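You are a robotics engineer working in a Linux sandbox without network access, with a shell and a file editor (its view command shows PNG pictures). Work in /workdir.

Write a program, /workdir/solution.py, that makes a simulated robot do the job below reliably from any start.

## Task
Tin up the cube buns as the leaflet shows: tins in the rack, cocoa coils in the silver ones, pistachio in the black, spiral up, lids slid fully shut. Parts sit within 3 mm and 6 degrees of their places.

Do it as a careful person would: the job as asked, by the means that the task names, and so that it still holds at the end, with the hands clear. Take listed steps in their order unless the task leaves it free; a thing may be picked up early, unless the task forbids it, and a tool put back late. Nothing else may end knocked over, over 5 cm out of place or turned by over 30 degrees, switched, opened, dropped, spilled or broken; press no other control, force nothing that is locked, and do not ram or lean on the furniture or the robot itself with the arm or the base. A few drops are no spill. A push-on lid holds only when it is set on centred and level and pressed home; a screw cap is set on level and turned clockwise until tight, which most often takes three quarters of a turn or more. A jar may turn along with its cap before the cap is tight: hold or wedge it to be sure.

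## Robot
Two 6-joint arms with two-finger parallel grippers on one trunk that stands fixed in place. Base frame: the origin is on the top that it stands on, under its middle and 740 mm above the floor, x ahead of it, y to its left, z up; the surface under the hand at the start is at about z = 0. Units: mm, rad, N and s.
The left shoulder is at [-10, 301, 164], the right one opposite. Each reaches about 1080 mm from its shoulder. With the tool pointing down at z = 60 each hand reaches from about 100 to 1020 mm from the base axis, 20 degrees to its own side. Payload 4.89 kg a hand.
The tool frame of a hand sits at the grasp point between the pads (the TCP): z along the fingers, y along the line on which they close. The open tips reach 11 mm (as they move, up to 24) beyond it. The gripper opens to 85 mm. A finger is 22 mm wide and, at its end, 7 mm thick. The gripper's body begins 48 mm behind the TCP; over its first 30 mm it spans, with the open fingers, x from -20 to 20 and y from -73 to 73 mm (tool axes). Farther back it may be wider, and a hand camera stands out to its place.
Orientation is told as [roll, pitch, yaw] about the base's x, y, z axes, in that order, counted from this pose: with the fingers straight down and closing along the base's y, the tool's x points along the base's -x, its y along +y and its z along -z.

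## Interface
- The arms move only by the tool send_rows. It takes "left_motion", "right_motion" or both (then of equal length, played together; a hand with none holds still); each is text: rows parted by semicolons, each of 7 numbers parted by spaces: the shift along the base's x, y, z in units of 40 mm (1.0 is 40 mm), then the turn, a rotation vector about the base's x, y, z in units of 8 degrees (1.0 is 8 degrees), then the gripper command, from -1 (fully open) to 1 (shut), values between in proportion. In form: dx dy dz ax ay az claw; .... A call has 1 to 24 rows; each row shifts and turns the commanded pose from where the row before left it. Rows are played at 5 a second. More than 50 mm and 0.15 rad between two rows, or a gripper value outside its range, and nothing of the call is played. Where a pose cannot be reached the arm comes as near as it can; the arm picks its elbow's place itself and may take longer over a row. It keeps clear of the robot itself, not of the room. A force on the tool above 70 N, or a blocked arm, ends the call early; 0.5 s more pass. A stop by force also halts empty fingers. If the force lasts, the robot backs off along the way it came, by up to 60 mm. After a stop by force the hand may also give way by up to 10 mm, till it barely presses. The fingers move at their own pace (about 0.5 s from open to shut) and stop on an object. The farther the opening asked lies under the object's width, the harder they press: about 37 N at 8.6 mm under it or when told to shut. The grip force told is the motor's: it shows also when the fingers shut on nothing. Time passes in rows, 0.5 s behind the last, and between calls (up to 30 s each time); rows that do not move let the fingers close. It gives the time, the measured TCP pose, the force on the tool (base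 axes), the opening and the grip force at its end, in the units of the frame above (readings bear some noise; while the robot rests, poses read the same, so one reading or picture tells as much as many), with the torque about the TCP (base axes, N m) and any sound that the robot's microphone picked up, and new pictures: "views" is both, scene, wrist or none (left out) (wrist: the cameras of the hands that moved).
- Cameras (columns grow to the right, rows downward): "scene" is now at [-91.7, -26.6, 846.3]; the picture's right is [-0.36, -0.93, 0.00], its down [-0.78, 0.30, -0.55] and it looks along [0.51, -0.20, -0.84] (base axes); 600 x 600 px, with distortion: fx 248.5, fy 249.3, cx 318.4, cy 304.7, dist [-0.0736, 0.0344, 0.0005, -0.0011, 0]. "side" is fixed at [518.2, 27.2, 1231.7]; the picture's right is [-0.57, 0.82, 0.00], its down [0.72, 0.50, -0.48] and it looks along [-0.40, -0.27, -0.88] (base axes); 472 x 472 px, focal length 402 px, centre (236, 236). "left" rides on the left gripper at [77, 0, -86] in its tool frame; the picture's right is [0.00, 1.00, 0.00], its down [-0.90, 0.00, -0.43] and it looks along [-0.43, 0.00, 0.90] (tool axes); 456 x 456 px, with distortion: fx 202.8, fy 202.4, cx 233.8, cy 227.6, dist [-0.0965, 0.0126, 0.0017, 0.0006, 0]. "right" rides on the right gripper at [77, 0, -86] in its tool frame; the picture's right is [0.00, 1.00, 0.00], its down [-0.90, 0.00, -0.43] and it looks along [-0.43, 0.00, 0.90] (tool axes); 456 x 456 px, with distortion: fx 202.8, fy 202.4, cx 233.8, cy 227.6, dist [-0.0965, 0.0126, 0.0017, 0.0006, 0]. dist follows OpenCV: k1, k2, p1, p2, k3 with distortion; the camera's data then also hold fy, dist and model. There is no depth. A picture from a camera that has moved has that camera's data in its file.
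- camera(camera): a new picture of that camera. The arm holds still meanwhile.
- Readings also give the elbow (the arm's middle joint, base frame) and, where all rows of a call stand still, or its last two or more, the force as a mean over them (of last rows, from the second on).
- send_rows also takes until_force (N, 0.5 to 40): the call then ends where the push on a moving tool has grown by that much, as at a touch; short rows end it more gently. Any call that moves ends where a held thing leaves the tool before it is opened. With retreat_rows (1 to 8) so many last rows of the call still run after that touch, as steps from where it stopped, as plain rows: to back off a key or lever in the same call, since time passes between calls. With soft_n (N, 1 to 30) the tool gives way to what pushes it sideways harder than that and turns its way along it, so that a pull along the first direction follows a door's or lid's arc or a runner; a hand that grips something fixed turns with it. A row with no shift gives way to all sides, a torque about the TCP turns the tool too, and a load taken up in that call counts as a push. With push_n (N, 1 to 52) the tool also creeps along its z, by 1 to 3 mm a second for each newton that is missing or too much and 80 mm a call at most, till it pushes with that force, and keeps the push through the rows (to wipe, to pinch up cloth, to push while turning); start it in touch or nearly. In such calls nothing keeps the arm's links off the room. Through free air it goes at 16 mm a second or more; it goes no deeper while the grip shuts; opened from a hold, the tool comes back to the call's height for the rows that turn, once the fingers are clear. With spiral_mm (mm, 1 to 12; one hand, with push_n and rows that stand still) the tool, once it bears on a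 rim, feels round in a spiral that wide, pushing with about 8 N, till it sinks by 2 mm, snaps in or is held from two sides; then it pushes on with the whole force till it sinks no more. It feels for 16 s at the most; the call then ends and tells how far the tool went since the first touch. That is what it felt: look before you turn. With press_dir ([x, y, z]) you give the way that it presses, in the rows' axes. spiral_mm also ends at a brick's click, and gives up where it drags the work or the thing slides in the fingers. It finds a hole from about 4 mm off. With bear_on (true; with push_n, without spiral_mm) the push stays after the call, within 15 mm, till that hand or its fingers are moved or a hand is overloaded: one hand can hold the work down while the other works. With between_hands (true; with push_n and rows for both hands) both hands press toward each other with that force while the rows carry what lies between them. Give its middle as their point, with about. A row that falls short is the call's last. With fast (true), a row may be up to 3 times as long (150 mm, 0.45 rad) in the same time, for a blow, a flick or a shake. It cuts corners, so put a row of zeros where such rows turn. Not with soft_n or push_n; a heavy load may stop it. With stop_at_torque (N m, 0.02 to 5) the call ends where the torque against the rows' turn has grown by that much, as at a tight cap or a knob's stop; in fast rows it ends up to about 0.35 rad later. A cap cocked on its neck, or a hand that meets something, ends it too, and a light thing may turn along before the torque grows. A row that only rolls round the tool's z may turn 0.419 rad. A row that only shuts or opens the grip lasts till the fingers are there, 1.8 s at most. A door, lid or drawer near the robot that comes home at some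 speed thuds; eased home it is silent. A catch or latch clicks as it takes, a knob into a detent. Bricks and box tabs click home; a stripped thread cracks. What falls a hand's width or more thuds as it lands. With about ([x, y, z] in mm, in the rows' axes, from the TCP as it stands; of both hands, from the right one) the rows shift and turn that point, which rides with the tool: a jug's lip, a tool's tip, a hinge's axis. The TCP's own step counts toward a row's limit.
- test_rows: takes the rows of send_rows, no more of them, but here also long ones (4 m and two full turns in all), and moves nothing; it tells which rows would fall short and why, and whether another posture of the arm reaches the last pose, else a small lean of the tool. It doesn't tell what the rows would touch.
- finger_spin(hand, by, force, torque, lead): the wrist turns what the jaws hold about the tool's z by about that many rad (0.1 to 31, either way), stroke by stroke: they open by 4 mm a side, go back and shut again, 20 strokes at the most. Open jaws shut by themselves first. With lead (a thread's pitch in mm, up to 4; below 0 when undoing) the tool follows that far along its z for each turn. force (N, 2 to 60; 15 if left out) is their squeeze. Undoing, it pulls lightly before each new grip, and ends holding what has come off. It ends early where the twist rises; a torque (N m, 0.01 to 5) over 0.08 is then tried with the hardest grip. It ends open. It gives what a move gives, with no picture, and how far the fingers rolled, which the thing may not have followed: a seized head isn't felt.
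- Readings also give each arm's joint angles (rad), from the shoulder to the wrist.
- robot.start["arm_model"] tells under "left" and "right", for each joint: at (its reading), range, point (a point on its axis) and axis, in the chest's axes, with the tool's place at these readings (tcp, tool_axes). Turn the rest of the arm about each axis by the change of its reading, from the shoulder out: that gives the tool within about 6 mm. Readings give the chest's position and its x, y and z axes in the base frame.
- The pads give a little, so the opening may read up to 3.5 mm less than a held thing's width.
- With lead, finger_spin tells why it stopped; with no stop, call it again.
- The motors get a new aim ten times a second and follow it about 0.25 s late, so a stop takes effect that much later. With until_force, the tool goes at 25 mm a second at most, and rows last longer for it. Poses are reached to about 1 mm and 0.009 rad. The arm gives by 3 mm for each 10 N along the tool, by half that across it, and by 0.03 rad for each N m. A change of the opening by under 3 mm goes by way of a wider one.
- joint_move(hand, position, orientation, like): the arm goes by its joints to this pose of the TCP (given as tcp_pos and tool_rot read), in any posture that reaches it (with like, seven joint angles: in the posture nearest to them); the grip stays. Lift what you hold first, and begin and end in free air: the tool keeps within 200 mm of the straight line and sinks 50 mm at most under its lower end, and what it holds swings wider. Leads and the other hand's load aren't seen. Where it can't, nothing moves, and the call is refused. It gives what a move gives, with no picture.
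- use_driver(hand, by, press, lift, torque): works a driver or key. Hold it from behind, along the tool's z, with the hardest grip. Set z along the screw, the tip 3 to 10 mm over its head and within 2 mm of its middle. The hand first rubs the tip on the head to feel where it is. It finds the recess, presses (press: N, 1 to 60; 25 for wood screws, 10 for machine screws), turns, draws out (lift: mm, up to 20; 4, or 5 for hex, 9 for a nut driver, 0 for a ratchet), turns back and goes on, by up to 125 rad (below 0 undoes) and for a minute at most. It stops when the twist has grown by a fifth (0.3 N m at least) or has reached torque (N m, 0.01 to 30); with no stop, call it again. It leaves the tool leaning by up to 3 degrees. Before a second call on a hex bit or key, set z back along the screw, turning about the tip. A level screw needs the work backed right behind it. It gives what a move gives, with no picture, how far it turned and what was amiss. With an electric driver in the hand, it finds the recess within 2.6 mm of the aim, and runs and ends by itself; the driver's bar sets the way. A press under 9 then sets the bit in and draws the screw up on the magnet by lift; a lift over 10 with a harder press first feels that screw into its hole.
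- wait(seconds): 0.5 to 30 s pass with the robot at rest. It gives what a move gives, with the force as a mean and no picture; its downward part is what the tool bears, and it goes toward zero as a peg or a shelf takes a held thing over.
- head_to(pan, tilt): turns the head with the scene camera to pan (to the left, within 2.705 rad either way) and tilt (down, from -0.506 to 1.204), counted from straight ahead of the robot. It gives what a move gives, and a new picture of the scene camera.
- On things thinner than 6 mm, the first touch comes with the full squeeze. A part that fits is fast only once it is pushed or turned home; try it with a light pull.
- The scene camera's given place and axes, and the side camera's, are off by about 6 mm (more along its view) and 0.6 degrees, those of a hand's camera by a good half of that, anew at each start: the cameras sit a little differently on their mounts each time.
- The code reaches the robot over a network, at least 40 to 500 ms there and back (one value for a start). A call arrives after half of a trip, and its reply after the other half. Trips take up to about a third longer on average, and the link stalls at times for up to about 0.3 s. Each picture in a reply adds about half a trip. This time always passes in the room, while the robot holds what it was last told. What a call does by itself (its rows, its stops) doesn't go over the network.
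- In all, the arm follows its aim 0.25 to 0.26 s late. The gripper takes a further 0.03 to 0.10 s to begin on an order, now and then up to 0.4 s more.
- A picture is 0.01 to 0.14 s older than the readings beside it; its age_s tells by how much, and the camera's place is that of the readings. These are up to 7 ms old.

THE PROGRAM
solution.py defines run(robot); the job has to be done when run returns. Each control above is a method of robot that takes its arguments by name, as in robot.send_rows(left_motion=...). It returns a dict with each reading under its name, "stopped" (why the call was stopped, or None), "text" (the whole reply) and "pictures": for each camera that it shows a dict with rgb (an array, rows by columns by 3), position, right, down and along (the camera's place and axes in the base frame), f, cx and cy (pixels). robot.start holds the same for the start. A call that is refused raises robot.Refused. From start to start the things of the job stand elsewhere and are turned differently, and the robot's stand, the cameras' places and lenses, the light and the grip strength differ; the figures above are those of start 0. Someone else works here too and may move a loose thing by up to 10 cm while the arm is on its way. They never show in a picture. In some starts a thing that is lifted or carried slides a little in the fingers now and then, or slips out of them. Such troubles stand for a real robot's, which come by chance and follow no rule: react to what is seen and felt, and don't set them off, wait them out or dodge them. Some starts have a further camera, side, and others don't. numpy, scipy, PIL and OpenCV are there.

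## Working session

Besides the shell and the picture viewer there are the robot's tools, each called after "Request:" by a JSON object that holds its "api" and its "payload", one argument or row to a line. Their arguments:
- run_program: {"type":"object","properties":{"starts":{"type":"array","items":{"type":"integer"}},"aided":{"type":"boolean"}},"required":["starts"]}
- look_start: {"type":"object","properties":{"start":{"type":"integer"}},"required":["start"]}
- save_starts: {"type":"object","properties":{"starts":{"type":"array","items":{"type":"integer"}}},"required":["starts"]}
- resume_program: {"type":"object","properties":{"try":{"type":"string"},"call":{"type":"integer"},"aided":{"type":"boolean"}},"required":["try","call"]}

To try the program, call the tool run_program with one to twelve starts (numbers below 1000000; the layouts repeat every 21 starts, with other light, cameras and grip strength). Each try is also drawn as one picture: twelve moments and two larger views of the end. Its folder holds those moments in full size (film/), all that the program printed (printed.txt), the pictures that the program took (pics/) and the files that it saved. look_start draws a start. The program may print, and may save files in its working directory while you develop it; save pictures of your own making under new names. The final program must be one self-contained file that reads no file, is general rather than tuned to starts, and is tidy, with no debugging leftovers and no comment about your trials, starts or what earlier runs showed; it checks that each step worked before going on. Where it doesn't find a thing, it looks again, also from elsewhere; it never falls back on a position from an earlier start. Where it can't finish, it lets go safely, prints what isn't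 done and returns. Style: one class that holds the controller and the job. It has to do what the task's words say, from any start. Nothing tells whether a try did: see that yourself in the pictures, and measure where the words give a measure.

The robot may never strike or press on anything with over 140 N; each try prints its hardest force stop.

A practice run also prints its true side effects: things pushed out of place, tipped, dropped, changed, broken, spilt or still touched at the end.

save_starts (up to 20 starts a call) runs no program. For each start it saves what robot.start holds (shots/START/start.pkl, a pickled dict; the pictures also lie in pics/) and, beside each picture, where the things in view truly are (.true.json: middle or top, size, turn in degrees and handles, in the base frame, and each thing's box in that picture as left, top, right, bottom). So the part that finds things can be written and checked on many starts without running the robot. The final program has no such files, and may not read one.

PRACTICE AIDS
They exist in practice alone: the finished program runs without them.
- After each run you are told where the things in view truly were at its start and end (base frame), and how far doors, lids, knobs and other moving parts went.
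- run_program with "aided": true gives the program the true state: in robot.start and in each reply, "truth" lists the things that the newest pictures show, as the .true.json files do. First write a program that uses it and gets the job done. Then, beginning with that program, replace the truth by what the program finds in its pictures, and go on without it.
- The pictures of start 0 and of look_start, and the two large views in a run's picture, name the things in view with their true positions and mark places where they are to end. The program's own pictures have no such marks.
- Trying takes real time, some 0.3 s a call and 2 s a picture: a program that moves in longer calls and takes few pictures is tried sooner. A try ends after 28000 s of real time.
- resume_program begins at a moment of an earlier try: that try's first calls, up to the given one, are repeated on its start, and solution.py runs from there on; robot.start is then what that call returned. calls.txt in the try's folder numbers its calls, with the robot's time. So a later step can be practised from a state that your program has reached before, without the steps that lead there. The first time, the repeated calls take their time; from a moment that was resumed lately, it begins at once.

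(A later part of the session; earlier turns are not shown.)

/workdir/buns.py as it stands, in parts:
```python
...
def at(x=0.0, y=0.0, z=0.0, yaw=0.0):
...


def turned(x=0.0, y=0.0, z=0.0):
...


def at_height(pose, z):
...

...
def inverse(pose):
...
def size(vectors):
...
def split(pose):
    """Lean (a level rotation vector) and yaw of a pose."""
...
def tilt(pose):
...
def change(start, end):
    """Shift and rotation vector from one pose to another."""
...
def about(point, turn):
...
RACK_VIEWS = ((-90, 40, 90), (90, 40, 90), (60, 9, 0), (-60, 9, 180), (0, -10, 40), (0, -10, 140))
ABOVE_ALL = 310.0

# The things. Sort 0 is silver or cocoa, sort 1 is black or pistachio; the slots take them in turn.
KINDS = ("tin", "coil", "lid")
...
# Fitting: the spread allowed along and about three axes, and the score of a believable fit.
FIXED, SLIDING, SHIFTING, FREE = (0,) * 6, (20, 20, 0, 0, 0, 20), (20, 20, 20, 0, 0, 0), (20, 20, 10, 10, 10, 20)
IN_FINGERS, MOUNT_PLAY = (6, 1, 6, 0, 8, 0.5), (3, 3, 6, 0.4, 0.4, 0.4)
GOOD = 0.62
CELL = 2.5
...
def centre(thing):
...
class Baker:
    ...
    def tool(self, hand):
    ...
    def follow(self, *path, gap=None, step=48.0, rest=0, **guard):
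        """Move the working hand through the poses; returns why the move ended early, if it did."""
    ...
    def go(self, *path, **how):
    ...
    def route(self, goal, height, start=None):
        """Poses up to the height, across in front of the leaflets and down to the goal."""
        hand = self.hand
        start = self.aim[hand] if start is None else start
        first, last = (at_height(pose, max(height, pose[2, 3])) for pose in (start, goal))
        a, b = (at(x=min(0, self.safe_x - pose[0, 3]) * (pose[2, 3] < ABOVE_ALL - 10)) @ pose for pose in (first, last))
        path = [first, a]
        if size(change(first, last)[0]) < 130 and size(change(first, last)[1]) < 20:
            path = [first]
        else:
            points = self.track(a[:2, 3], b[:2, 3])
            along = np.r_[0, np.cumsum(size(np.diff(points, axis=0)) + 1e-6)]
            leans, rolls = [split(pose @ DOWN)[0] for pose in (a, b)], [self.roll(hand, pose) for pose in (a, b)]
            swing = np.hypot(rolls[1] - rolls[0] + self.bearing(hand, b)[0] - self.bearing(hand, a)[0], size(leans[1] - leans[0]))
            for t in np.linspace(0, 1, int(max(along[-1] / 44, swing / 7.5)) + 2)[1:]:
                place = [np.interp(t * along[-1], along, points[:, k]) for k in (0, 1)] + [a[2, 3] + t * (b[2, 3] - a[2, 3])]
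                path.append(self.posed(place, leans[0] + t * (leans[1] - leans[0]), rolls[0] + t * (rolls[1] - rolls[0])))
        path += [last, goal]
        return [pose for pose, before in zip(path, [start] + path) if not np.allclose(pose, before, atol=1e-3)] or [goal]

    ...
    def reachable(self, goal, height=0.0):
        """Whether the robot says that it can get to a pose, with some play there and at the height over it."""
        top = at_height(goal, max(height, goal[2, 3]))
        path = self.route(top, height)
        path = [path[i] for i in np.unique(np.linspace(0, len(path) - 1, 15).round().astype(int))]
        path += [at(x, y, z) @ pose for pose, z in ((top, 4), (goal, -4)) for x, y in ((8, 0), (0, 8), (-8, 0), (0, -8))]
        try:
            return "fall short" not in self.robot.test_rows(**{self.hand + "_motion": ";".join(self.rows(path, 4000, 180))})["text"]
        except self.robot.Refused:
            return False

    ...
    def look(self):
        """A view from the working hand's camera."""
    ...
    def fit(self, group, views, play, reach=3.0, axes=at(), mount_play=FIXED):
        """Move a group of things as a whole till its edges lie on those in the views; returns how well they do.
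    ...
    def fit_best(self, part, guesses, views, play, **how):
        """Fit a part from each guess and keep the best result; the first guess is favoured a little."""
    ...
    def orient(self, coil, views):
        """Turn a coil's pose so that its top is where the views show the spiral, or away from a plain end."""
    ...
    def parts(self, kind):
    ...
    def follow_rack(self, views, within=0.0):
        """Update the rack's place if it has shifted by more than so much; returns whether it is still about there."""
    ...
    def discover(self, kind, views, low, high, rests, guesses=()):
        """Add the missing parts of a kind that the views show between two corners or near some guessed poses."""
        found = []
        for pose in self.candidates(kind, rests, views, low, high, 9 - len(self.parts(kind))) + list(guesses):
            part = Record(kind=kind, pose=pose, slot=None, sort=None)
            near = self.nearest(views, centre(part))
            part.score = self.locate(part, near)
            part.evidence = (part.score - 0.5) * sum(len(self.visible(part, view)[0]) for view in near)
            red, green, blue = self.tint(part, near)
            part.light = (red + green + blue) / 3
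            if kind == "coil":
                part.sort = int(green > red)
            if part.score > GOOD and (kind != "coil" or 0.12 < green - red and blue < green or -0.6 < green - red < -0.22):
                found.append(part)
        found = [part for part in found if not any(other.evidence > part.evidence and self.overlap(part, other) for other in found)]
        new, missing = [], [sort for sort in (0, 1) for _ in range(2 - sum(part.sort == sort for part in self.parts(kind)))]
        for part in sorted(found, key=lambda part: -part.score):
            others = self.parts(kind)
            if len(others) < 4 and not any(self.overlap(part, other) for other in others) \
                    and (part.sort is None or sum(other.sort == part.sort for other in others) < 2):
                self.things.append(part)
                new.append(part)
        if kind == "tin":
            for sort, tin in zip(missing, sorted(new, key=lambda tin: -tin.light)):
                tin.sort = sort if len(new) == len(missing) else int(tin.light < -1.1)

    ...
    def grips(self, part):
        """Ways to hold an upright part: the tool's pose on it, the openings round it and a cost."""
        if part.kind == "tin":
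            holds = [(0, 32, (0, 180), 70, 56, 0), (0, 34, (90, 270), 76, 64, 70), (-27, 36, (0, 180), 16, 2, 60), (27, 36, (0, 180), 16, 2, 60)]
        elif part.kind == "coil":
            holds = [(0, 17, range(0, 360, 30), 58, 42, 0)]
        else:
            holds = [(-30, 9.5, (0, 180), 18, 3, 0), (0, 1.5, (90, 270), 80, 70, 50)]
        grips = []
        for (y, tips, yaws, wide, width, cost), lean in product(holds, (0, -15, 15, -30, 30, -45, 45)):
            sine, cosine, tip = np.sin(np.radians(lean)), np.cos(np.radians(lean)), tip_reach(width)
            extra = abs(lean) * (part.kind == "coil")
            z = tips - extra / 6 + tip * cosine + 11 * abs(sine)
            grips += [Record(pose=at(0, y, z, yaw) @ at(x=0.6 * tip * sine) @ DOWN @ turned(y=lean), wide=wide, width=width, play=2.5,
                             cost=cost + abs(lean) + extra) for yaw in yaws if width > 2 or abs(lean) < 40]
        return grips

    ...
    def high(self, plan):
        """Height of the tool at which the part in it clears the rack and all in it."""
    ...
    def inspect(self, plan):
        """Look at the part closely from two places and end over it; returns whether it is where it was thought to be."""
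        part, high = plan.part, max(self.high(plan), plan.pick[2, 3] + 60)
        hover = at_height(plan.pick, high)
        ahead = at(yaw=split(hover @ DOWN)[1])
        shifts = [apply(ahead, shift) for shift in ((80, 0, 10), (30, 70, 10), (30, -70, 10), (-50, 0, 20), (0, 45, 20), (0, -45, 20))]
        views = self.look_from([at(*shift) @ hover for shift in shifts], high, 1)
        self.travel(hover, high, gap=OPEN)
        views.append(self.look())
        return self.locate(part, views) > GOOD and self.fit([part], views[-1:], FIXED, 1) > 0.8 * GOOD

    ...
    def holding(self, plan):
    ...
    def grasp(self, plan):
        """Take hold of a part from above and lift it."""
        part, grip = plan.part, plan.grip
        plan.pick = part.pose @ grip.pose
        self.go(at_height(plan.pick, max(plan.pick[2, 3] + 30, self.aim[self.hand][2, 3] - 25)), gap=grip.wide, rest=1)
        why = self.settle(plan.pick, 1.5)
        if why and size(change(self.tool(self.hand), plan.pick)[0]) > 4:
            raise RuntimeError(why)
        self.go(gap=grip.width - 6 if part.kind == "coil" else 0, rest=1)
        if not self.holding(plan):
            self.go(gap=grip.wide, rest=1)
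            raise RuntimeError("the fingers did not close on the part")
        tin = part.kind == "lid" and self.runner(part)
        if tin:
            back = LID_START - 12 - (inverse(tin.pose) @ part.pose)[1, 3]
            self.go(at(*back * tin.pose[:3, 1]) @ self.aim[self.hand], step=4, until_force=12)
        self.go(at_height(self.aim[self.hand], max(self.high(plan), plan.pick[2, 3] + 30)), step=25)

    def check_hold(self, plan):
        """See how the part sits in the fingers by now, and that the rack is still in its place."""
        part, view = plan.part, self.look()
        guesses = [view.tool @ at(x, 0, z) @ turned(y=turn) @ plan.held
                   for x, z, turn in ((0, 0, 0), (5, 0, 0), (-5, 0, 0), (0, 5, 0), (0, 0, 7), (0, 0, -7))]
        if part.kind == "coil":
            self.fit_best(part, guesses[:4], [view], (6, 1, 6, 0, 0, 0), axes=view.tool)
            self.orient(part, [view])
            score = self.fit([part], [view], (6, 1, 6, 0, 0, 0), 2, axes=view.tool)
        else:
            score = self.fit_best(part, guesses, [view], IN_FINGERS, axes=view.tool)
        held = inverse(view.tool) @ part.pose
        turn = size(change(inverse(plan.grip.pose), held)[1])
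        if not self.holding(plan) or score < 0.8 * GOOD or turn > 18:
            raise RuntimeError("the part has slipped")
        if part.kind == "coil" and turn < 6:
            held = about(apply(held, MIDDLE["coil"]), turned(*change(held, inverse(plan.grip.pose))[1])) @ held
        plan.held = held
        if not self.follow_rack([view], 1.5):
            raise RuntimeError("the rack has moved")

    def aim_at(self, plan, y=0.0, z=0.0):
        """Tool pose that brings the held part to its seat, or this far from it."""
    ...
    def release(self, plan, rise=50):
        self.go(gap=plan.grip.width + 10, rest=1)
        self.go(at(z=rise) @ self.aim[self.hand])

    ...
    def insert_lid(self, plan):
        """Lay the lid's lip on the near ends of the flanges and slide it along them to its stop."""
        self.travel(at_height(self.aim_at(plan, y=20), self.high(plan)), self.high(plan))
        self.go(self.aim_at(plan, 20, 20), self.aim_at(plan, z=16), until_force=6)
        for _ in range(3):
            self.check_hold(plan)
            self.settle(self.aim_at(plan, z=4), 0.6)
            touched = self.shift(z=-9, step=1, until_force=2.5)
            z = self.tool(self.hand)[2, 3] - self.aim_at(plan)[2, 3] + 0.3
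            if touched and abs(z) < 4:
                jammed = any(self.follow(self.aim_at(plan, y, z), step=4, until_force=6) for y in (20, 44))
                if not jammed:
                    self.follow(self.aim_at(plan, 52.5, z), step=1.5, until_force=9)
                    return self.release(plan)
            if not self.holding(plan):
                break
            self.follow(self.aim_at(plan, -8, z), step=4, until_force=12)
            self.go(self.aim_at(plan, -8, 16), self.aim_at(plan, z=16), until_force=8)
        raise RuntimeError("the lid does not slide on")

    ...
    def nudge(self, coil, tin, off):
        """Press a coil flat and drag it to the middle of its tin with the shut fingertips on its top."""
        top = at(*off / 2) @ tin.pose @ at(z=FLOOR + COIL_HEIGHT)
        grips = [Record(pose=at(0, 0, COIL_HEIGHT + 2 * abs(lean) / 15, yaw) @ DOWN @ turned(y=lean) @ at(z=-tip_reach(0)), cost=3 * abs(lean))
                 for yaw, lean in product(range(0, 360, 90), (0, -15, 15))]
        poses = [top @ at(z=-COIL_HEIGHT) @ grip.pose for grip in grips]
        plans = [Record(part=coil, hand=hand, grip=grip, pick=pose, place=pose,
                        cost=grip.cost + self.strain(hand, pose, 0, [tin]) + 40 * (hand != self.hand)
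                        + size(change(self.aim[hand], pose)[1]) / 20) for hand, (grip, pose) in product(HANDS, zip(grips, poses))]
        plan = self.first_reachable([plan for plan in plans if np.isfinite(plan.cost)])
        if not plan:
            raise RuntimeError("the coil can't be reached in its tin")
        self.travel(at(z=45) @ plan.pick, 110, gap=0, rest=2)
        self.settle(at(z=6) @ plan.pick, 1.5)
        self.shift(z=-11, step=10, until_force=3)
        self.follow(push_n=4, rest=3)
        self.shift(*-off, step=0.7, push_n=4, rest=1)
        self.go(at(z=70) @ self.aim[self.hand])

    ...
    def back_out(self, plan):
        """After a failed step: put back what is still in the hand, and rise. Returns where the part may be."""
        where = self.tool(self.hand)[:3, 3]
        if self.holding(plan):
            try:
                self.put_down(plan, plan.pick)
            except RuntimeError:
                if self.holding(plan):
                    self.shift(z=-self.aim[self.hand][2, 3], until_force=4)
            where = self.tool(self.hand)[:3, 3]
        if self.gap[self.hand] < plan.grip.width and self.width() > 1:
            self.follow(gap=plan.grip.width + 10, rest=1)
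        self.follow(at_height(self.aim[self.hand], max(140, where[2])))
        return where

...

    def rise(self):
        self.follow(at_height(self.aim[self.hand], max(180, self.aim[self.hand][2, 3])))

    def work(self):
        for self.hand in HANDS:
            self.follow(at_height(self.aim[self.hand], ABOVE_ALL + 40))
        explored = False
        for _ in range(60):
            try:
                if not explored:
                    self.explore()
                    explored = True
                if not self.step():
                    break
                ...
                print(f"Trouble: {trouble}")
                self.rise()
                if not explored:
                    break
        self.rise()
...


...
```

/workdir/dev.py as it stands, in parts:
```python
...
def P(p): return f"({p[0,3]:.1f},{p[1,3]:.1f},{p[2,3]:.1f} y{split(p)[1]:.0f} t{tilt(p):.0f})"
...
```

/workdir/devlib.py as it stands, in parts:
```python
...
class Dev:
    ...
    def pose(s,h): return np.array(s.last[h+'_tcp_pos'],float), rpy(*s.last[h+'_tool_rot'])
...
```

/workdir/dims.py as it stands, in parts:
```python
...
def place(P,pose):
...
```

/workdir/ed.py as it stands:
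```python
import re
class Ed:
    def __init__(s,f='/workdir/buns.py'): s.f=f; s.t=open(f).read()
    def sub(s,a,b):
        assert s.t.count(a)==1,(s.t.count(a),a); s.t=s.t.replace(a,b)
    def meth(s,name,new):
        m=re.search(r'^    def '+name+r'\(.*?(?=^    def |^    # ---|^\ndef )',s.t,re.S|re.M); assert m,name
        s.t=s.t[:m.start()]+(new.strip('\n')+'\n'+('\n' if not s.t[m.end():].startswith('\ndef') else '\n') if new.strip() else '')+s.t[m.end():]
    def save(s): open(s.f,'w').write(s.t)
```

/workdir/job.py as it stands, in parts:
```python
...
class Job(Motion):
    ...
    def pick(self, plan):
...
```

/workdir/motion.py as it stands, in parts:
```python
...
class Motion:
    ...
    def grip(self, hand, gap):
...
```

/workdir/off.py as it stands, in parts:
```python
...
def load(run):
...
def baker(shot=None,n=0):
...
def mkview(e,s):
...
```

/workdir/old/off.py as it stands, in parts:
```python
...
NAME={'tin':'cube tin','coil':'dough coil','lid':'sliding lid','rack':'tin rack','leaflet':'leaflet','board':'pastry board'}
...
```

View /workdir/start0/pics/000_scene.png

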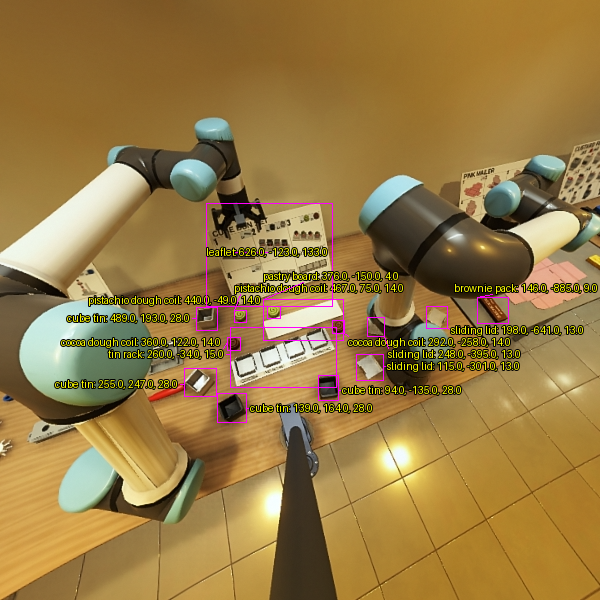

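```bash
cd /workdir; cp buns.py old/buns_v2.py; cat > e1.py <<'EOF'
from ed import Ed
e=Ed()
e.meth('locate','''
    def locate(self, part, views):
        """Fit a loose part freely; it is taken to be level, or on the table, where that fits about as well."""
        self.fit([part], views, FREE, 4)
        if part.kind == "coil":
            self.orient(part, views)
        level = about(centre(part), turned(*-split(part.pose)[0])) @ part.pose
        nearly_level = tilt(part.pose) < (7 if part.kind == "coil" else 10)
        options = [] if nearly_level and part.kind == "coil" else [(part.pose, SHIFTING, 0)]
        if nearly_level:
            options += [(level, LEVEL, 0.05)] + [(at_height(level, 0), SLIDING, 0.12)] * int(abs(level[2, 3]) < 4)
        results = []
        for part.pose, play, favour in options:
            results.append((self.fit([part], views, play, 2), favour, part.pose))
        score, _, part.pose = max(results, key=lambda result: result[0] + result[1])
        return score

    def believable(self, part):
        """The score that a part's fit has to reach; pistachio dough stands out little from wood."""
        return GOOD * (0.8 if (part.kind, part.sort) == ("coil", 1) else 1)
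''')
e.sub('''FIXED, SLIDING, SHIFTING, FREE = (0,) * 6, (20, 20, 0, 0, 0, 20), (20, 20, 20, 0, 0, 0), (20, 20, 10, 10, 10, 20)
IN_FINGERS, MOUNT_PLAY = (6, 1, 6, 0, 8, 0.5), (3, 3, 6, 0.4, 0.4, 0.4)
''','''FIXED = (0, 0, 0, 0, 0, 0)
SLIDING = (20, 20, 0, 0, 0, 20)
SHIFTING = (20, 20, 20, 0, 0, 0)
LEVEL = (20, 20, 20, 0, 0, 20)
FREE = (20, 20, 10, 10, 10, 20)
SLIPPING = (6, 1, 6, 0, 0, 0)
SWINGING = (6, 1, 6, 0, 8, 0.5)
MOUNT_PLAY = (3, 3, 6, 0.4, 0.4, 0.4)
''')
e.sub('''            if part.score > GOOD and (kind''','''            if part.score > self.believable(part) and (kind''')
e.meth('check_hold','''
    def check_hold(self, plan):
        """See how the part sits in the fingers by now, and that the rack is still in its place."""
        part, view = plan.part, self.look()
        guesses = [view.tool @ at(x, 0, z) @ turned(y=turn) @ plan.held
                   for x, z, turn in ((0, 0, 0), (5, 0, 0), (-5, 0, 0), (0, 5, 0), (0, 0, 7), (0, 0, -7))]
        if part.kind == "coil":
            self.fit_best(part, guesses[:4], [view], SLIPPING, axes=view.tool)
            self.orient(part, [view])
        else:
            self.fit_best(part, guesses, [view], SWINGING, axes=view.tool)
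        turn = change(part.pose, view.tool @ inverse(plan.grip.pose))[1]
        if size(turn) < {"tin": 0, "coil": 6, "lid": 3}[part.kind]:
            part.pose = about(centre(part), turned(*turn)) @ part.pose
        score = self.fit([part], [view], SLIPPING, 2, axes=view.tool)
        if not self.holding(plan) or score < 0.8 * GOOD or size(turn) > 18:
            raise RuntimeError("the part has slipped")
        plan.held = inverse(view.tool) @ part.pose
        if not self.follow_rack([view], 1.5):
            raise RuntimeError("the rack has moved")
''')
e.meth('settle','''
    def settle(self, *path, within=0.8):
        """Bring the measured pose, not just the aim, to the end of a path; a touch ends it."""
        why = self.follow(*path, until_force=7)
        for _ in range(4):
            miss = change(self.tool(self.hand), path[-1])[0]
            if why or size(miss) < within:
                break
            why = self.shift(*0.7 * miss, until_force=7)
        return why

    def ascent(self, pose, height):
        """Poses from a pose up to a height: straight up, but outward where the arm would meet its own base."""
        rise, out = max(0, height - pose[2, 3]), pose[:2, 3] - self.base[self.hand]
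        extra = min(NEAR_BASE - size(out), rise - 30)
        return [at(z=30) @ pose, at(*out / size(out) * extra, rise) @ pose] if extra > 0 else [at(z=rise) @ pose]

    def rise(self, height):
        return self.follow(*self.ascent(self.aim[self.hand], height))
''')
e.sub('ABOVE_ALL = 310.0\n','ABOVE_ALL, NEAR_BASE = 310.0, 180.0\n')
e.sub('''        first, last = (at_height(pose, max(height, pose[2, 3])) for pose in (start, goal))
        a, b = (at(x=min(0, self.safe_x - pose[0, 3]) * (pose[2, 3] < ABOVE_ALL - 10)) @ pose for pose in (first, last))
        path = [first, a]
        if size(change(first, last)[0]) < 130 and size(change(first, last)[1]) < 20:
            path = [first]
        else:
            points =''','''        path, descent = self.ascent(start, height), self.ascent(goal, height)[::-1]
        shift, turn = change(path[-1], descent[0])
        if size(shift) > 130 or size(turn) > 20:
            a, b = (at(x=min(0, self.safe_x - pose[0, 3]) * (pose[2, 3] < ABOVE_ALL - 10)) @ pose for pose in (path[-1], descent[0]))
            path.append(a)
            points =''')
e.sub("        path += [last, goal]\n","        path += descent + [goal]\n")
e.sub('''        top = at_height(goal, max(height, goal[2, 3]))
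        path = self.route(top, height)
        path = [path[i] for i in np.unique(np.linspace(0, len(path) - 1, 15).round().astype(int))]
        path += [at(x, y, z) @ pose for pose, z in ((top, 4), (goal, -4)) for x, y in ((8, 0), (0, 8), (-8, 0), (0, -8))]
''','''        *between, top = self.ascent(goal, height)
        path = self.route(top, height)
        path = [path[i] for i in np.unique(np.linspace(0, len(path) - 1, 15).round().astype(int))]
        above, below = ([at(x, y, z) @ pose for x, y in ((8, 0), (0, 8), (-8, 0), (0, -8))] for pose, z in ((top, 4), (goal, -4)))
        path += above + between + below
''')
e.sub("product(holds, (0, -15, 15, -30, 30, -45, 45))","product(holds, (0, -15, 15, -30, 30, -45, 45, -60, 60))")
e.sub("cost=cost + abs(lean) + extra) for yaw","cost=cost + abs(lean) + extra + 60 * (abs(lean) > 45)) for yaw")
e.sub("        hover = at_height(plan.pick, high)\n","        hover = self.ascent(plan.pick, high)[-1]\n")
e.sub('''        return self.locate(part, views) > GOOD and self.fit([part], views[-1:], FIXED, 1) > 0.8 * GOOD''',
'''        least = self.believable(part)
        return self.locate(part, views) > least and self.fit([part], views[-1:], FIXED, 1) > 0.8 * least''')
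e.sub('''        self.go(at_height(plan.pick, max(plan.pick[2, 3] + 30, self.aim[self.hand][2, 3] - 25)), gap=grip.wide, rest=1)
        why = self.settle(plan.pick, 1.5)
''','''        *between, top = self.ascent(plan.pick, max(plan.pick[2, 3] + 30, self.aim[self.hand][2, 3] - 25))
        self.go(top, gap=grip.wide, rest=1)
        why = self.settle(*between, plan.pick, within=1.5)
''')
e.sub("        self.go(at_height(self.aim[self.hand], max(self.high(plan), plan.pick[2, 3] + 30)), step=25)",
      "        self.go(*self.ascent(self.aim[self.hand], max(self.high(plan), plan.pick[2, 3] + 30)), step=25)")
e.sub("        self.go(at(z=rise) @ self.aim[self.hand])","        self.go(*self.ascent(self.aim[self.hand], self.aim[self.hand][2, 3] + rise))")
e.sub("self.settle(self.aim_at(plan, z=4), 0.6)","self.settle(self.aim_at(plan, z=4), within=0.6)")
e.sub("self.settle(at(z=6) @ plan.pick, 1.5)","self.settle(at(z=6) @ plan.pick, within=1.5)")
e.sub("        self.follow(at_height(self.aim[self.hand], max(140, where[2])))\n","        self.rise(140)\n")
e.sub('''    def rise(self):
        self.follow(at_height(self.aim[self.hand], max(180, self.aim[self.hand][2, 3])))

''','')
e.sub("            self.follow(at_height(self.aim[self.hand], ABOVE_ALL + 40))\n","            self.rise(ABOVE_ALL + 40)\n")
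e.sub("                self.rise()\n","                self.rise(180)\n")
e.sub("        self.rise()\n","        self.rise(180)\n")
e.save()
EOF
python e1.py && python -c "import buns" && grep -n "IN_FINGERS\|self.settle(" buns.py
cat > t21.py <<'EOF'
from off import *
D=pickle.load(open('insp.pkl','rb')); E={k:[] for k in KINDS}
for run,kind,xy,ss in D:
    e=baker(ss[-1]); V=[mkview(e,s) for s in ss]
    p=min(e.parts(kind),key=lambda p:size(p.pose[:2,3]-xy)); b=p.pose
    t=min([t for t in ss[-1]['truth'] if NAME[kind] in t['name']],key=lambda t:size(t['centre']-centre(p)))
    q=e.locate(p,V); q2=e.fit([p],V[-1:],FIXED,1)
    if tilt(p.pose)>0.1 or t['tilt'] or abs(p.pose[2,3]-t['foot_top_z'][0])>1.2 or q<0.7: print(run,kind,p.sort,len(V),'true t',t['tilt'],'z',t['foot_top_z'][0],P(p.pose),'q%.2f %.2f'%(q,q2))
EOF
python t21.py
```

```text
997:        why = self.settle(*between, plan.pick, within=1.5)
1050:            self.settle(self.aim_at(plan, z=33))
1064:            self.settle(at(z=20) @ low)
1065:            self.settle(low)
1082:            self.settle(self.aim_at(plan, z=4), within=0.6)
1166:        self.settle(at(z=6) @ plan.pick, within=1.5)
017_start0 coil 1 2 true t 0 z 0.0 (439.8,-49.5,0.0 y-0 t0) q0.68 0.61
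017_start12 tin 1 2 true t 0 z 0.0 (486.7,122.7,1.2 y8 t0) q0.93 0.85
018_start22 coil 0 2 true t 14 z -1.0 (428.1,118.0,5.2 y-1 t14) q0.84 0.77
018_start23 coil 1 2 true t 17 z -3.0 (439.0,-124.0,5.8 y-2 t16) q0.88 0.85
018_start25 tin 1 2 true t 0 z 0.0 (426.7,230.7,1.2 y102 t0) q0.85 0.76
018_start25 lid None 2 true t 0 z 0.0 (235.7,-361.2,1.8 y-45 t0) q0.86 0.80
018_start26 coil 1 2 true t 17 z -3.0 (427.6,-193.2,6.9 y-3 t18) q0.91 0.81
018_start27 tin 1 2 true t 0 z 0.0 (92.1,240.6,1.3 y167 t0) q0.90 0.87
018_start27 coil 0 2 true t 0 z 0.0 (194.6,-496.0,0.0 y0 t0) q0.68 0.63
018_start28 tin 0 2 true t 0 z 0.0 (91.2,287.0,1.4 y49 t0) q1.01 0.91
018_start28 coil 1 2 true t 0 z 0.0 (142.4,-82.7,0.0 y-0 t0) q0.69 0.55
018_start30 tin 1 2 true t 0 z 0.0 (423.3,305.9,1.2 y66 t0) q0.89 0.83
018_start30 lid None 2 true t 0 z 0.0 (246.7,-350.0,1.8 y-118 t0) q1.08 0.93
018_start30 lid None 2 true t 0 z 0.0 (408.5,-339.9,1.8 y143 t0) q0.95 0.87
018_start31 coil 1 2 true t 0 z 0.0 (414.6,-113.9,0.0 y-0 t0) q0.70 0.58
018_start36 coil 0 2 true t 19 z -2.0 (413.3,197.1,6.5 y-1 t18) q0.86 0.78
018_start36 coil 1 2 true t 14 z -2.0 (441.3,0.3,5.8 y2 t16) q0.83 0.73
018_start38 coil 1 2 true t 14 z -2.0 (465.1,102.1,5.6 y-1 t12) q0.83 0.79
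018_start39 coil 1 2 true t 0 z 0.0 (420.2,335.9,1.7 y0 t0) q0.74 0.69
018_start39 coil 0 2 true t 17 z -3.0 (421.4,225.6,6.0 y2 t17) q0.80 0.70
```

```bash
cd /workdir; printf "import sys; sys.path.insert(0,'/workdir')\nfrom dev import run\n" > solution.py
```

```text
(no output)
```

Request:
{"api": "run_program", "payload": {
  "starts": [23,3,8,11,13,16,19,20],
  "aided": true
}}

```text
start 23: the program ran to its end; ended at 566 s after 491 calls; force stops 0; side effects: none; picture: runs/020_start23/film.png
truly, at the start (base frame, mm): tin rack middle [254.0, -161.0, 15.0], turned -91.0 degrees; cube tin middle [267.0, 114.0, 28.0], turned -98.0 degrees; cocoa dough coil middle [90.0, -52.0, 14.0], turned 50.0 degrees; sliding lid middle [87.0, -286.0, 13.0], turned 118.0 degrees; cube tin middle [133.0, 235.0, 28.0], turned 120.0 degrees; pistachio dough coil middle [442.0, -123.0, 19.0], turned -54.0 degrees; sliding lid middle [270.0, -556.0, 13.0], turned -84.0 degrees; cube tin middle [502.0, 159.0, 28.0], turned -161.0 degrees; cocoa dough coil middle [414.0, -32.0, 22.0], turned 46.0 degrees; sliding lid middle [383.0, -497.0, 13.0], turned -147.0 degrees; cube tin middle [383.0, 71.0, 28.0], turned -138.0 degrees; pistachio dough coil middle [50.0, 109.0, 14.0], turned 126.0 degrees; sliding lid middle [185.0, -435.0, 13.0], turned -112.0 degrees; leaflet middle [599.0, -174.0, 133.0], turned -95.0 degrees; pastry board middle [393.0, -146.0, 4.0], turned -84.0 degrees
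truly, at the end (base frame, mm): tin rack middle [255.0, -161.0, 15.0], turned -91.0 degrees; cube tin middle [264.0, -206.0, 31.0], turned -91.0 degrees; cocoa dough coil middle [264.0, -206.0, 21.0], turned -14.0 degrees; sliding lid middle [268.0, -29.0, 67.0], turned -91.0 degrees; cube tin middle [262.0, -293.0, 31.0], turned -91.0 degrees; pistachio dough coil middle [267.0, -118.0, 21.0], turned 2.0 degrees; sliding lid middle [265.0, -206.0, 67.0], turned -91.0 degrees; cube tin middle [267.0, -29.0, 31.0], turned -91.0 degrees; cocoa dough coil middle [267.0, -29.0, 21.0], turned 71.0 degrees; sliding lid middle [266.0, -118.0, 67.0], turned -91.0 degrees; cube tin middle [265.0, -118.0, 31.0], turned -91.0 degrees; sliding lid middle [263.0, -293.0, 67.0], turned -92.0 degrees; pastry board middle [393.0, -145.0, 4.0], turned -84.0 degrees; leaflet middle [599.0, -174.0, 133.0], turned -95.0 degrees
Trouble with a lid: stopped in row 6 (right hand): the held thing left the tool; the commanded pose is now the measured one
All four buns are tinned up.

start 3: the program ran to its end; ended at 670 s after 445 calls; force stops 0; side effects: none; picture: runs/020_start3/film.png
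truly, at the start (base frame, mm): tin rack middle [259.0, 68.0, 15.0], turned -89.0 degrees; cube tin middle [114.0, 266.0, 28.0], turned 53.0 degrees; cocoa dough coil middle [131.0, 45.0, 14.0], turned -117.0 degrees; sliding lid middle [109.0, -49.0, 13.0], turned -175.0 degrees; cube tin middle [291.0, 438.0, 28.0], turned -46.0 degrees; pistachio dough coil middle [411.0, 158.0, 22.0], turned -156.0 degrees; sliding lid middle [198.0, -209.0, 13.0], turned -4.0 degrees; cube tin middle [465.0, 373.0, 28.0], turned -35.0 degrees; cocoa dough coil middle [116.0, 124.0, 14.0], turned -158.0 degrees; sliding lid middle [479.0, -260.0, 13.0], turned -77.0 degrees; cube tin middle [349.0, 320.0, 28.0], turned -121.0 degrees; pistachio dough coil middle [398.0, 35.0, 22.0], turned -173.0 degrees; sliding lid middle [340.0, -222.0, 13.0], turned 80.0 degrees; leaflet middle [585.0, 54.0, 133.0], turned -80.0 degrees; pastry board middle [376.0, 50.0, 4.0], turned -90.0 degrees; brownie pack middle [146.0, -685.0, 9.0], turned -4.0 degrees
truly, at the end (base frame, mm): tin rack middle [259.0, 68.0, 15.0], turned -89.0 degrees; cube tin middle [266.0, 201.0, 31.0], turned 91.0 degrees; cocoa dough coil middle [267.0, 201.0, 21.0], turned 121.0 degrees; sliding lid middle [271.0, 24.0, 67.0], turned -89.0 degrees; cube tin middle [272.0, -63.0, 31.0], turned -89.0 degrees; pistachio dough coil middle [271.0, -64.0, 21.0], turned -152.0 degrees; sliding lid middle [273.0, -64.0, 67.0], turned -89.0 degrees; cube tin middle [270.0, 25.0, 31.0], turned 91.0 degrees; cocoa dough coil middle [270.0, 24.0, 21.0], turned -150.0 degrees; sliding lid middle [267.0, 202.0, 67.0], turned -89.0 degrees; cube tin middle [268.0, 112.0, 31.0], turned -89.0 degrees; pistachio dough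 coil middle [269.0, 112.0, 21.0], turned -152.0 degrees; sliding lid middle [269.0, 113.0, 67.0], turned -89.0 degrees; pastry board middle [376.0, 50.0, 4.0], turned -90.0 degrees; leaflet middle [585.0, 54.0, 133.0], turned -80.0 degrees
All four buns are tinned up.

start 8: the program ran to its end; ended at 993 s after 873 calls; force stops 0; side effects: none; picture: runs/020_start8/film.png
truly, at the start (base frame, mm): tin rack middle [231.0, -373.0, 15.0], turned -85.0 degrees; cube tin middle [91.0, -229.0, 28.0], turned 9.0 degrees; cocoa dough coil middle [344.0, -104.0, 14.0], turned -132.0 degrees; sliding lid middle [145.0, -643.0, 13.0], turned 128.0 degrees; cube tin middle [120.0, 47.0, 28.0], turned -46.0 degrees; pistachio dough coil middle [420.0, -554.0, 14.0], turned 107.0 degrees; sliding lid middle [468.0, -660.0, 13.0], turned -103.0 degrees; cube tin middle [463.0, 10.0, 28.0], turned -119.0 degrees; cocoa dough coil middle [357.0, -284.0, 22.0], turned -47.0 degrees; sliding lid middle [350.0, -718.0, 13.0], turned 150.0 degrees; cube tin middle [200.0, -90.0, 28.0], turned 59.0 degrees; pistachio dough coil middle [426.0, -433.0, 19.0], turned 72.0 degrees; sliding lid middle [332.0, -610.0, 13.0], turned -176.0 degrees; brownie pack middle [146.0, -1085.0, 9.0], turned -4.0 degrees; drying board middle [406.0, 165.0, 10.0], turned -90.0 degrees; docker frame middle [406.0, 172.0, 24.0], turned -180.0 degrees
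truly, at the end (base frame, mm): tin rack middle [224.0, -374.0, 15.0], turned -83.0 degrees; cube tin middle [237.0, -416.0, 31.0], turned -83.0 degrees; cocoa dough coil middle [237.0, -415.0, 21.0], turned -158.0 degrees; sliding lid middle [218.0, -243.0, 67.0], turned -83.0 degrees; cube tin middle [250.0, -504.0, 31.0], turned -83.0 degrees; pistachio dough coil middle [228.0, -330.0, 21.0], turned -144.0 degrees; sliding lid middle [185.0, -505.0, 15.0], turned -83.0 degrees; cube tin middle [217.0, -242.0, 31.0], turned -83.0 degrees; cocoa dough coil middle [218.0, -241.0, 21.0], turned -44.0 degrees; sliding lid middle [229.0, -328.0, 67.0], turned -83.0 degrees; cube tin middle [228.0, -329.0, 31.0], turned 97.0 degrees; pistachio dough coil middle [251.0, -504.0, 21.0], turned -42.0 degrees; sliding lid middle [251.0, -503.0, 67.0], turned -83.0 degrees; pastry board middle [384.0, -333.0, 4.0], turned -94.0 degrees; leaflet middle [580.0, -280.0, 133.0], turned -89.0 degrees
Trouble with a tin: the rack has moved
Trouble with a tin: stopped in row 1 (left hand): the force on the tool changed by as much as was asked; the commanded pose now lies on the row's line, as far along as the tool got
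Trouble with a lid: the lid does not slide on
Trouble with a lid: the rack has moved
Trouble with a lid: stopped in row 2 (right hand): the force on the tool changed by as much as was asked; the commanded pose now lies on the row's line, as far along as the tool got
Not in place: lid 3

start 11: the program ran to its end; ended at 694 s after 480 calls; force stops 0; side effects: none; picture: runs/020_start11/film.png
truly, at the start (base frame, mm): tin rack middle [255.0, 50.0, 15.0], turned -89.0 degrees; cube tin middle [72.0, 287.0, 28.0], turned -112.0 degrees; cocoa dough coil middle [349.0, -304.0, 14.0], turned 97.0 degrees; sliding lid middle [186.0, -359.0, 13.0], turned 125.0 degrees; cube tin middle [184.0, 477.0, 28.0], turned 125.0 degrees; pistachio dough coil middle [422.0, 106.0, 22.0], turned -42.0 degrees; sliding lid middle [114.0, -97.0, 13.0], turned 136.0 degrees; cube tin middle [330.0, 332.0, 28.0], turned -27.0 degrees; cocoa dough coil middle [108.0, 38.0, 14.0], turned 104.0 degrees; sliding lid middle [59.0, -204.0, 13.0], turned 22.0 degrees; cube tin middle [139.0, 165.0, 28.0], turned -26.0 degrees; pistachio dough coil middle [438.0, -150.0, 14.0], turned 74.0 degrees; sliding lid middle [254.0, -210.0, 13.0], turned -101.0 degrees; leaflet middle [610.0, 6.0, 133.0], turned -86.0 degrees; pastry board middle [398.0, 62.0, 4.0], turned -96.0 degrees
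truly, at the end (base frame, mm): tin rack middle [255.0, 50.0, 15.0], turned -89.0 degrees; cube tin middle [265.0, 6.0, 31.0], turned -89.0 degrees; sliding lid middle [266.0, 6.0, 67.0], turned -89.0 degrees; cube tin middle [266.0, -82.0, 31.0], turned 90.0 degrees; pistachio dough coil middle [263.0, 96.0, 21.0], turned -12.0 degrees; sliding lid middle [267.0, -83.0, 67.0], turned -90.0 degrees; cube tin middle [264.0, 182.0, 31.0], turned 91.0 degrees; cocoa dough coil middle [266.0, 6.0, 21.0], turned 142.0 degrees; sliding lid middle [265.0, 96.0, 67.0], turned -90.0 degrees; cube tin middle [264.0, 95.0, 31.0], turned -90.0 degrees; pistachio dough coil middle [267.0, -82.0, 21.0], turned 103.0 degrees; sliding lid middle [265.0, 182.0, 67.0], turned -89.0 degrees; pastry board middle [398.0, 62.0, 4.0], turned -96.0 degrees; leaflet middle [610.0, 6.0, 133.0], turned -86.0 degrees
All four buns are tinned up.

start 13: the program ran to its end; ended at 674 s after 465 calls; force stops 0; side effects: none; picture: runs/020_start13/film.png
truly, at the start (base frame, mm): tin rack middle [252.0, 50.0, 15.0], turned -90.0 degrees; cube tin middle [101.0, 96.0, 28.0], turned -80.0 degrees; cocoa dough coil middle [371.0, -13.0, 22.0], turned -67.0 degrees; sliding lid middle [142.0, -206.0, 13.0], turned -28.0 degrees; cube tin middle [139.0, 223.0, 28.0], turned -105.0 degrees; pistachio dough coil middle [404.0, -161.0, 18.0], turned 59.0 degrees; sliding lid middle [439.0, -283.0, 13.0], turned -17.0 degrees; cube tin middle [468.0, 416.0, 28.0], turned -2.0 degrees; cocoa dough coil middle [421.0, 239.0, 14.0], turned -38.0 degrees; sliding lid middle [256.0, -420.0, 13.0], turned 167.0 degrees; cube tin middle [247.0, 376.0, 28.0], turned -143.0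 degrees; pistachio dough coil middle [413.0, 333.0, 14.0], turned 96.0 degrees; sliding lid middle [257.0, -221.0, 13.0], turned -24.0 degrees; leaflet middle [588.0, 122.0, 133.0], turned -90.0 degrees; pastry board middle [407.0, 5.0, 4.0], turned -81.0 degrees
truly, at the end (base frame, mm): tin rack middle [252.0, 50.0, 15.0], turned -90.0 degrees; cube tin middle [262.0, 181.0, 31.0], turned -90.0 degrees; cocoa dough coil middle [261.0, 181.0, 21.0], turned -92.0 degrees; sliding lid middle [263.0, 93.0, 67.0], turned -90.0 degrees; cube tin middle [262.0, 94.0, 31.0], turned -90.0 degrees; pistachio dough coil middle [262.0, 94.0, 21.0], turned 63.0 degrees; sliding lid middle [263.0, -82.0, 67.0], turned -90.0 degrees; cube tin middle [262.0, 7.0, 31.0], turned -90.0 degrees; cocoa dough coil middle [261.0, 7.0, 21.0], turned -91.0 degrees; sliding lid middle [263.0, 181.0, 67.0], turned -90.0 degrees; cube tin middle [262.0, -82.0, 31.0], turned -90.0 degrees; pistachio dough coil middle [262.0, -83.0, 21.0], turned 41.0 degrees; sliding lid middle [263.0, 6.0, 67.0], turned -90.0 degrees; docker handle middle [264.0, 576.0, 12.0], turned -87.0 degrees; pastry board middle [407.0, 5.0, 4.0], turned -81.0 degrees; drying board middle [406.0, 565.0, 10.0], turned -90.0 degrees
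Trouble with a tin: the fingers did not close on the part
All four buns are tinned up.

start 16: the program ran to its end; ended at 516 s after 451 calls; force stops 0; side effects: none; picture: runs/020_start16/film.png
truly, at the start (base frame, mm): tin rack middle [266.0, 43.0, 15.0], turned -88.0 degrees; cube tin middle [224.0, 304.0, 28.0], turned 147.0 degrees; cocoa dough coil middle [475.0, -36.0, 14.0], turned 21.0 degrees; sliding lid middle [212.0, -286.0, 13.0], turned 29.0 degrees; cube tin middle [452.0, 278.0, 28.0], turned 140.0 degrees; pistachio dough coil middle [440.0, -225.0, 14.0], turned -10.0 degrees; sliding lid middle [306.0, -412.0, 13.0], turned -101.0 degrees; cube tin middle [230.0, 420.0, 28.0], turned -166.0 degrees; cocoa dough coil middle [131.0, -18.0, 14.0], turned 158.0 degrees; sliding lid middle [529.0, -203.0, 13.0], turned 107.0 degrees; cube tin middle [361.0, 304.0, 28.0], turned -93.0 degrees; pistachio dough coil middle [131.0, 116.0, 14.0], turned -78.0 degrees; sliding lid middle [353.0, -244.0, 13.0], turned -105.0 degrees; leaflet middle [631.0, 92.0, 133.0], turned -90.0 degrees; pastry board middle [376.0, 50.0, 4.0], turned -90.0 degrees
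truly, at the end (base frame, mm): tin rack middle [266.0, 43.0, 15.0], turned -88.0 degrees; cube tin middle [272.0, 176.0, 31.0], turned 92.0 degrees; cocoa dough coil middle [272.0, 175.0, 21.0], turned 48.0 degrees; sliding lid middle [280.0, -88.0, 67.0], turned -89.0 degrees; cube tin middle [275.0, 88.0, 31.0], turned 91.0 degrees; pistachio dough coil middle [274.0, 89.0, 21.0], turned 53.0 degrees; sliding lid middle [278.0, -1.0, 67.0], turned -88.0 degrees; cube tin middle [277.0, 0.0, 31.0], turned 92.0 degrees; cocoa dough coil middle [277.0, -1.0, 21.0], turned 105.0 degrees; sliding lid middle [275.0, 88.0, 67.0], turned -89.0 degrees; cube tin middle [279.0, -88.0, 31.0], turned -89.0 degrees; pistachio dough coil middle [279.0, -88.0, 21.0], turned -107.0 degrees; sliding lid middle [273.0, 177.0, 67.0], turned -88.0 degrees; pastry board middle [376.0, 50.0, 4.0], turned -90.0 degrees; leaflet middle [631.0, 92.0, 133.0], turned -90.0 degrees
Trouble with a coil: the fingers did not close on the part
All four buns are tinned up.

start 19: the program ran to its end; ended at 622 s after 463 calls; force stops 0; side effects: none; picture: runs/020_start19/film.png
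truly, at the start (base frame, mm): tin rack middle [252.0, -50.0, 15.0], turned -90.0 degrees; cube tin middle [447.0, 145.0, 28.0], turned 42.0 degrees; cocoa dough coil middle [99.0, 11.0, 14.0], turned -138.0 degrees; sliding lid middle [121.0, -102.0, 13.0], turned 65.0 degrees; cube tin middle [273.0, 237.0, 28.0], turned 74.0 degrees; pistachio dough coil middle [469.0, -240.0, 19.0], turned -63.0 degrees; sliding lid middle [308.0, -303.0, 13.0], turned -76.0 degrees; cube tin middle [291.0, 329.0, 28.0], turned -79.0 degrees; cocoa dough coil middle [155.0, 107.0, 14.0], turned -175.0 degrees; sliding lid middle [453.0, -388.0, 13.0], turned -156.0 degrees; cube tin middle [39.0, 135.0, 28.0], turned -54.0 degrees; pistachio dough coil middle [439.0, 271.0, 14.0], turned 115.0 degrees; sliding lid middle [190.0, -317.0, 13.0], turned -19.0 degrees; leaflet middle [624.0, -95.0, 133.0], turned -92.0 degrees; pastry board middle [411.0, -89.0, 4.0], turned -81.0 degrees
truly, at the end (base frame, mm): tin rack middle [253.0, -50.0, 15.0], turned -90.0 degrees; cube tin middle [262.0, 83.0, 31.0], turned 90.0 degrees; cocoa dough coil middle [263.0, -95.0, 21.0], turned 139.0 degrees; sliding lid middle [264.0, -93.0, 67.0], turned -90.0 degrees; cube tin middle [263.0, -6.0, 31.0], turned 90.0 degrees; pistachio dough coil middle [262.0, -7.0, 21.0], turned 4.0 degrees; sliding lid middle [264.0, -6.0, 67.0], turned -90.0 degrees; cube tin middle [263.0, -94.0, 31.0], turned -90.0 degrees; cocoa dough coil middle [261.0, 83.0, 21.0], turned -108.0 degrees; sliding lid middle [263.0, 83.0, 67.0], turned -90.0 degrees; cube tin middle [264.0, -182.0, 31.0], turned -90.0 degrees; pistachio dough coil middle [264.0, -182.0, 21.0], turned 117.0 degrees; sliding lid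 middle [265.0, -182.0, 67.0], turned -90.0 degrees; pastry board middle [411.0, -89.0, 4.0], turned -81.0 degrees; leaflet middle [624.0, -95.0, 133.0], turned -92.0 degrees
All four buns are tinned up.

start 20: the program ran to its end; ended at 567 s after 438 calls; force stops 0; side effects: none; picture: runs/020_start20/film.png
truly, at the start (base frame, mm): tin rack middle [252.0, -150.0, 15.0], turned -90.0 degrees; cube tin middle [327.0, 95.0, 28.0], turned -5.0 degrees; cocoa dough coil middle [407.0, -100.0, 22.0], turned -121.0 degrees; sliding lid middle [328.0, -455.0, 13.0], turned 4.0 degrees; cube tin middle [320.0, 205.0, 28.0], turned -131.0 degrees; pistachio dough coil middle [441.0, -213.0, 22.0], turned -11.0 degrees; sliding lid middle [320.0, -566.0, 13.0], turned -72.0 degrees; cube tin middle [531.0, 111.0, 28.0], turned 27.0 degrees; cocoa dough coil middle [432.0, 43.0, 14.0], turned 132.0 degrees; sliding lid middle [103.0, -202.0, 13.0], turned -160.0 degrees; cube tin middle [81.0, 164.0, 28.0], turned 81.0 degrees; pistachio dough coil middle [97.0, -78.0, 14.0], turned -4.0 degrees; sliding lid middle [182.0, -613.0, 13.0], turned 112.0 degrees; leaflet middle [609.0, -197.0, 133.0], turned -85.0 degrees; pastry board middle [420.0, -167.0, 4.0], turned -90.0 degrees
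truly, at the end (base frame, mm): tin rack middle [252.0, -150.0, 15.0], turned -90.0 degrees; cube tin middle [262.0, -195.0, 31.0], turned 90.0 degrees; cocoa dough coil middle [261.0, -19.0, 21.0], turned -84.0 degrees; sliding lid middle [263.0, -283.0, 67.0], turned -90.0 degrees; cube tin middle [262.0, -107.0, 31.0], turned -90.0 degrees; pistachio dough coil middle [262.0, -107.0, 21.0], turned 49.0 degrees; sliding lid middle [263.0, -107.0, 67.0], turned -90.0 degrees; cube tin middle [262.0, -18.0, 31.0], turned 90.0 degrees; cocoa dough coil middle [263.0, -195.0, 21.0], turned 165.0 degrees; sliding lid middle [263.0, -195.0, 67.0], turned -90.0 degrees; cube tin middle [262.0, -282.0, 31.0], turned 90.0 degrees; pistachio dough coil middle [261.0, -282.0, 21.0], turned -55.0 degrees; sliding lid middle [263.0, -18.0, 67.0], turned -90.0 degrees; pastry board middle [420.0, -167.0, 4.0], turned -90.0 degrees; leaflet middle [609.0, -197.0, 133.0], turned -85.0 degrees
All four buns are tinned up.
```

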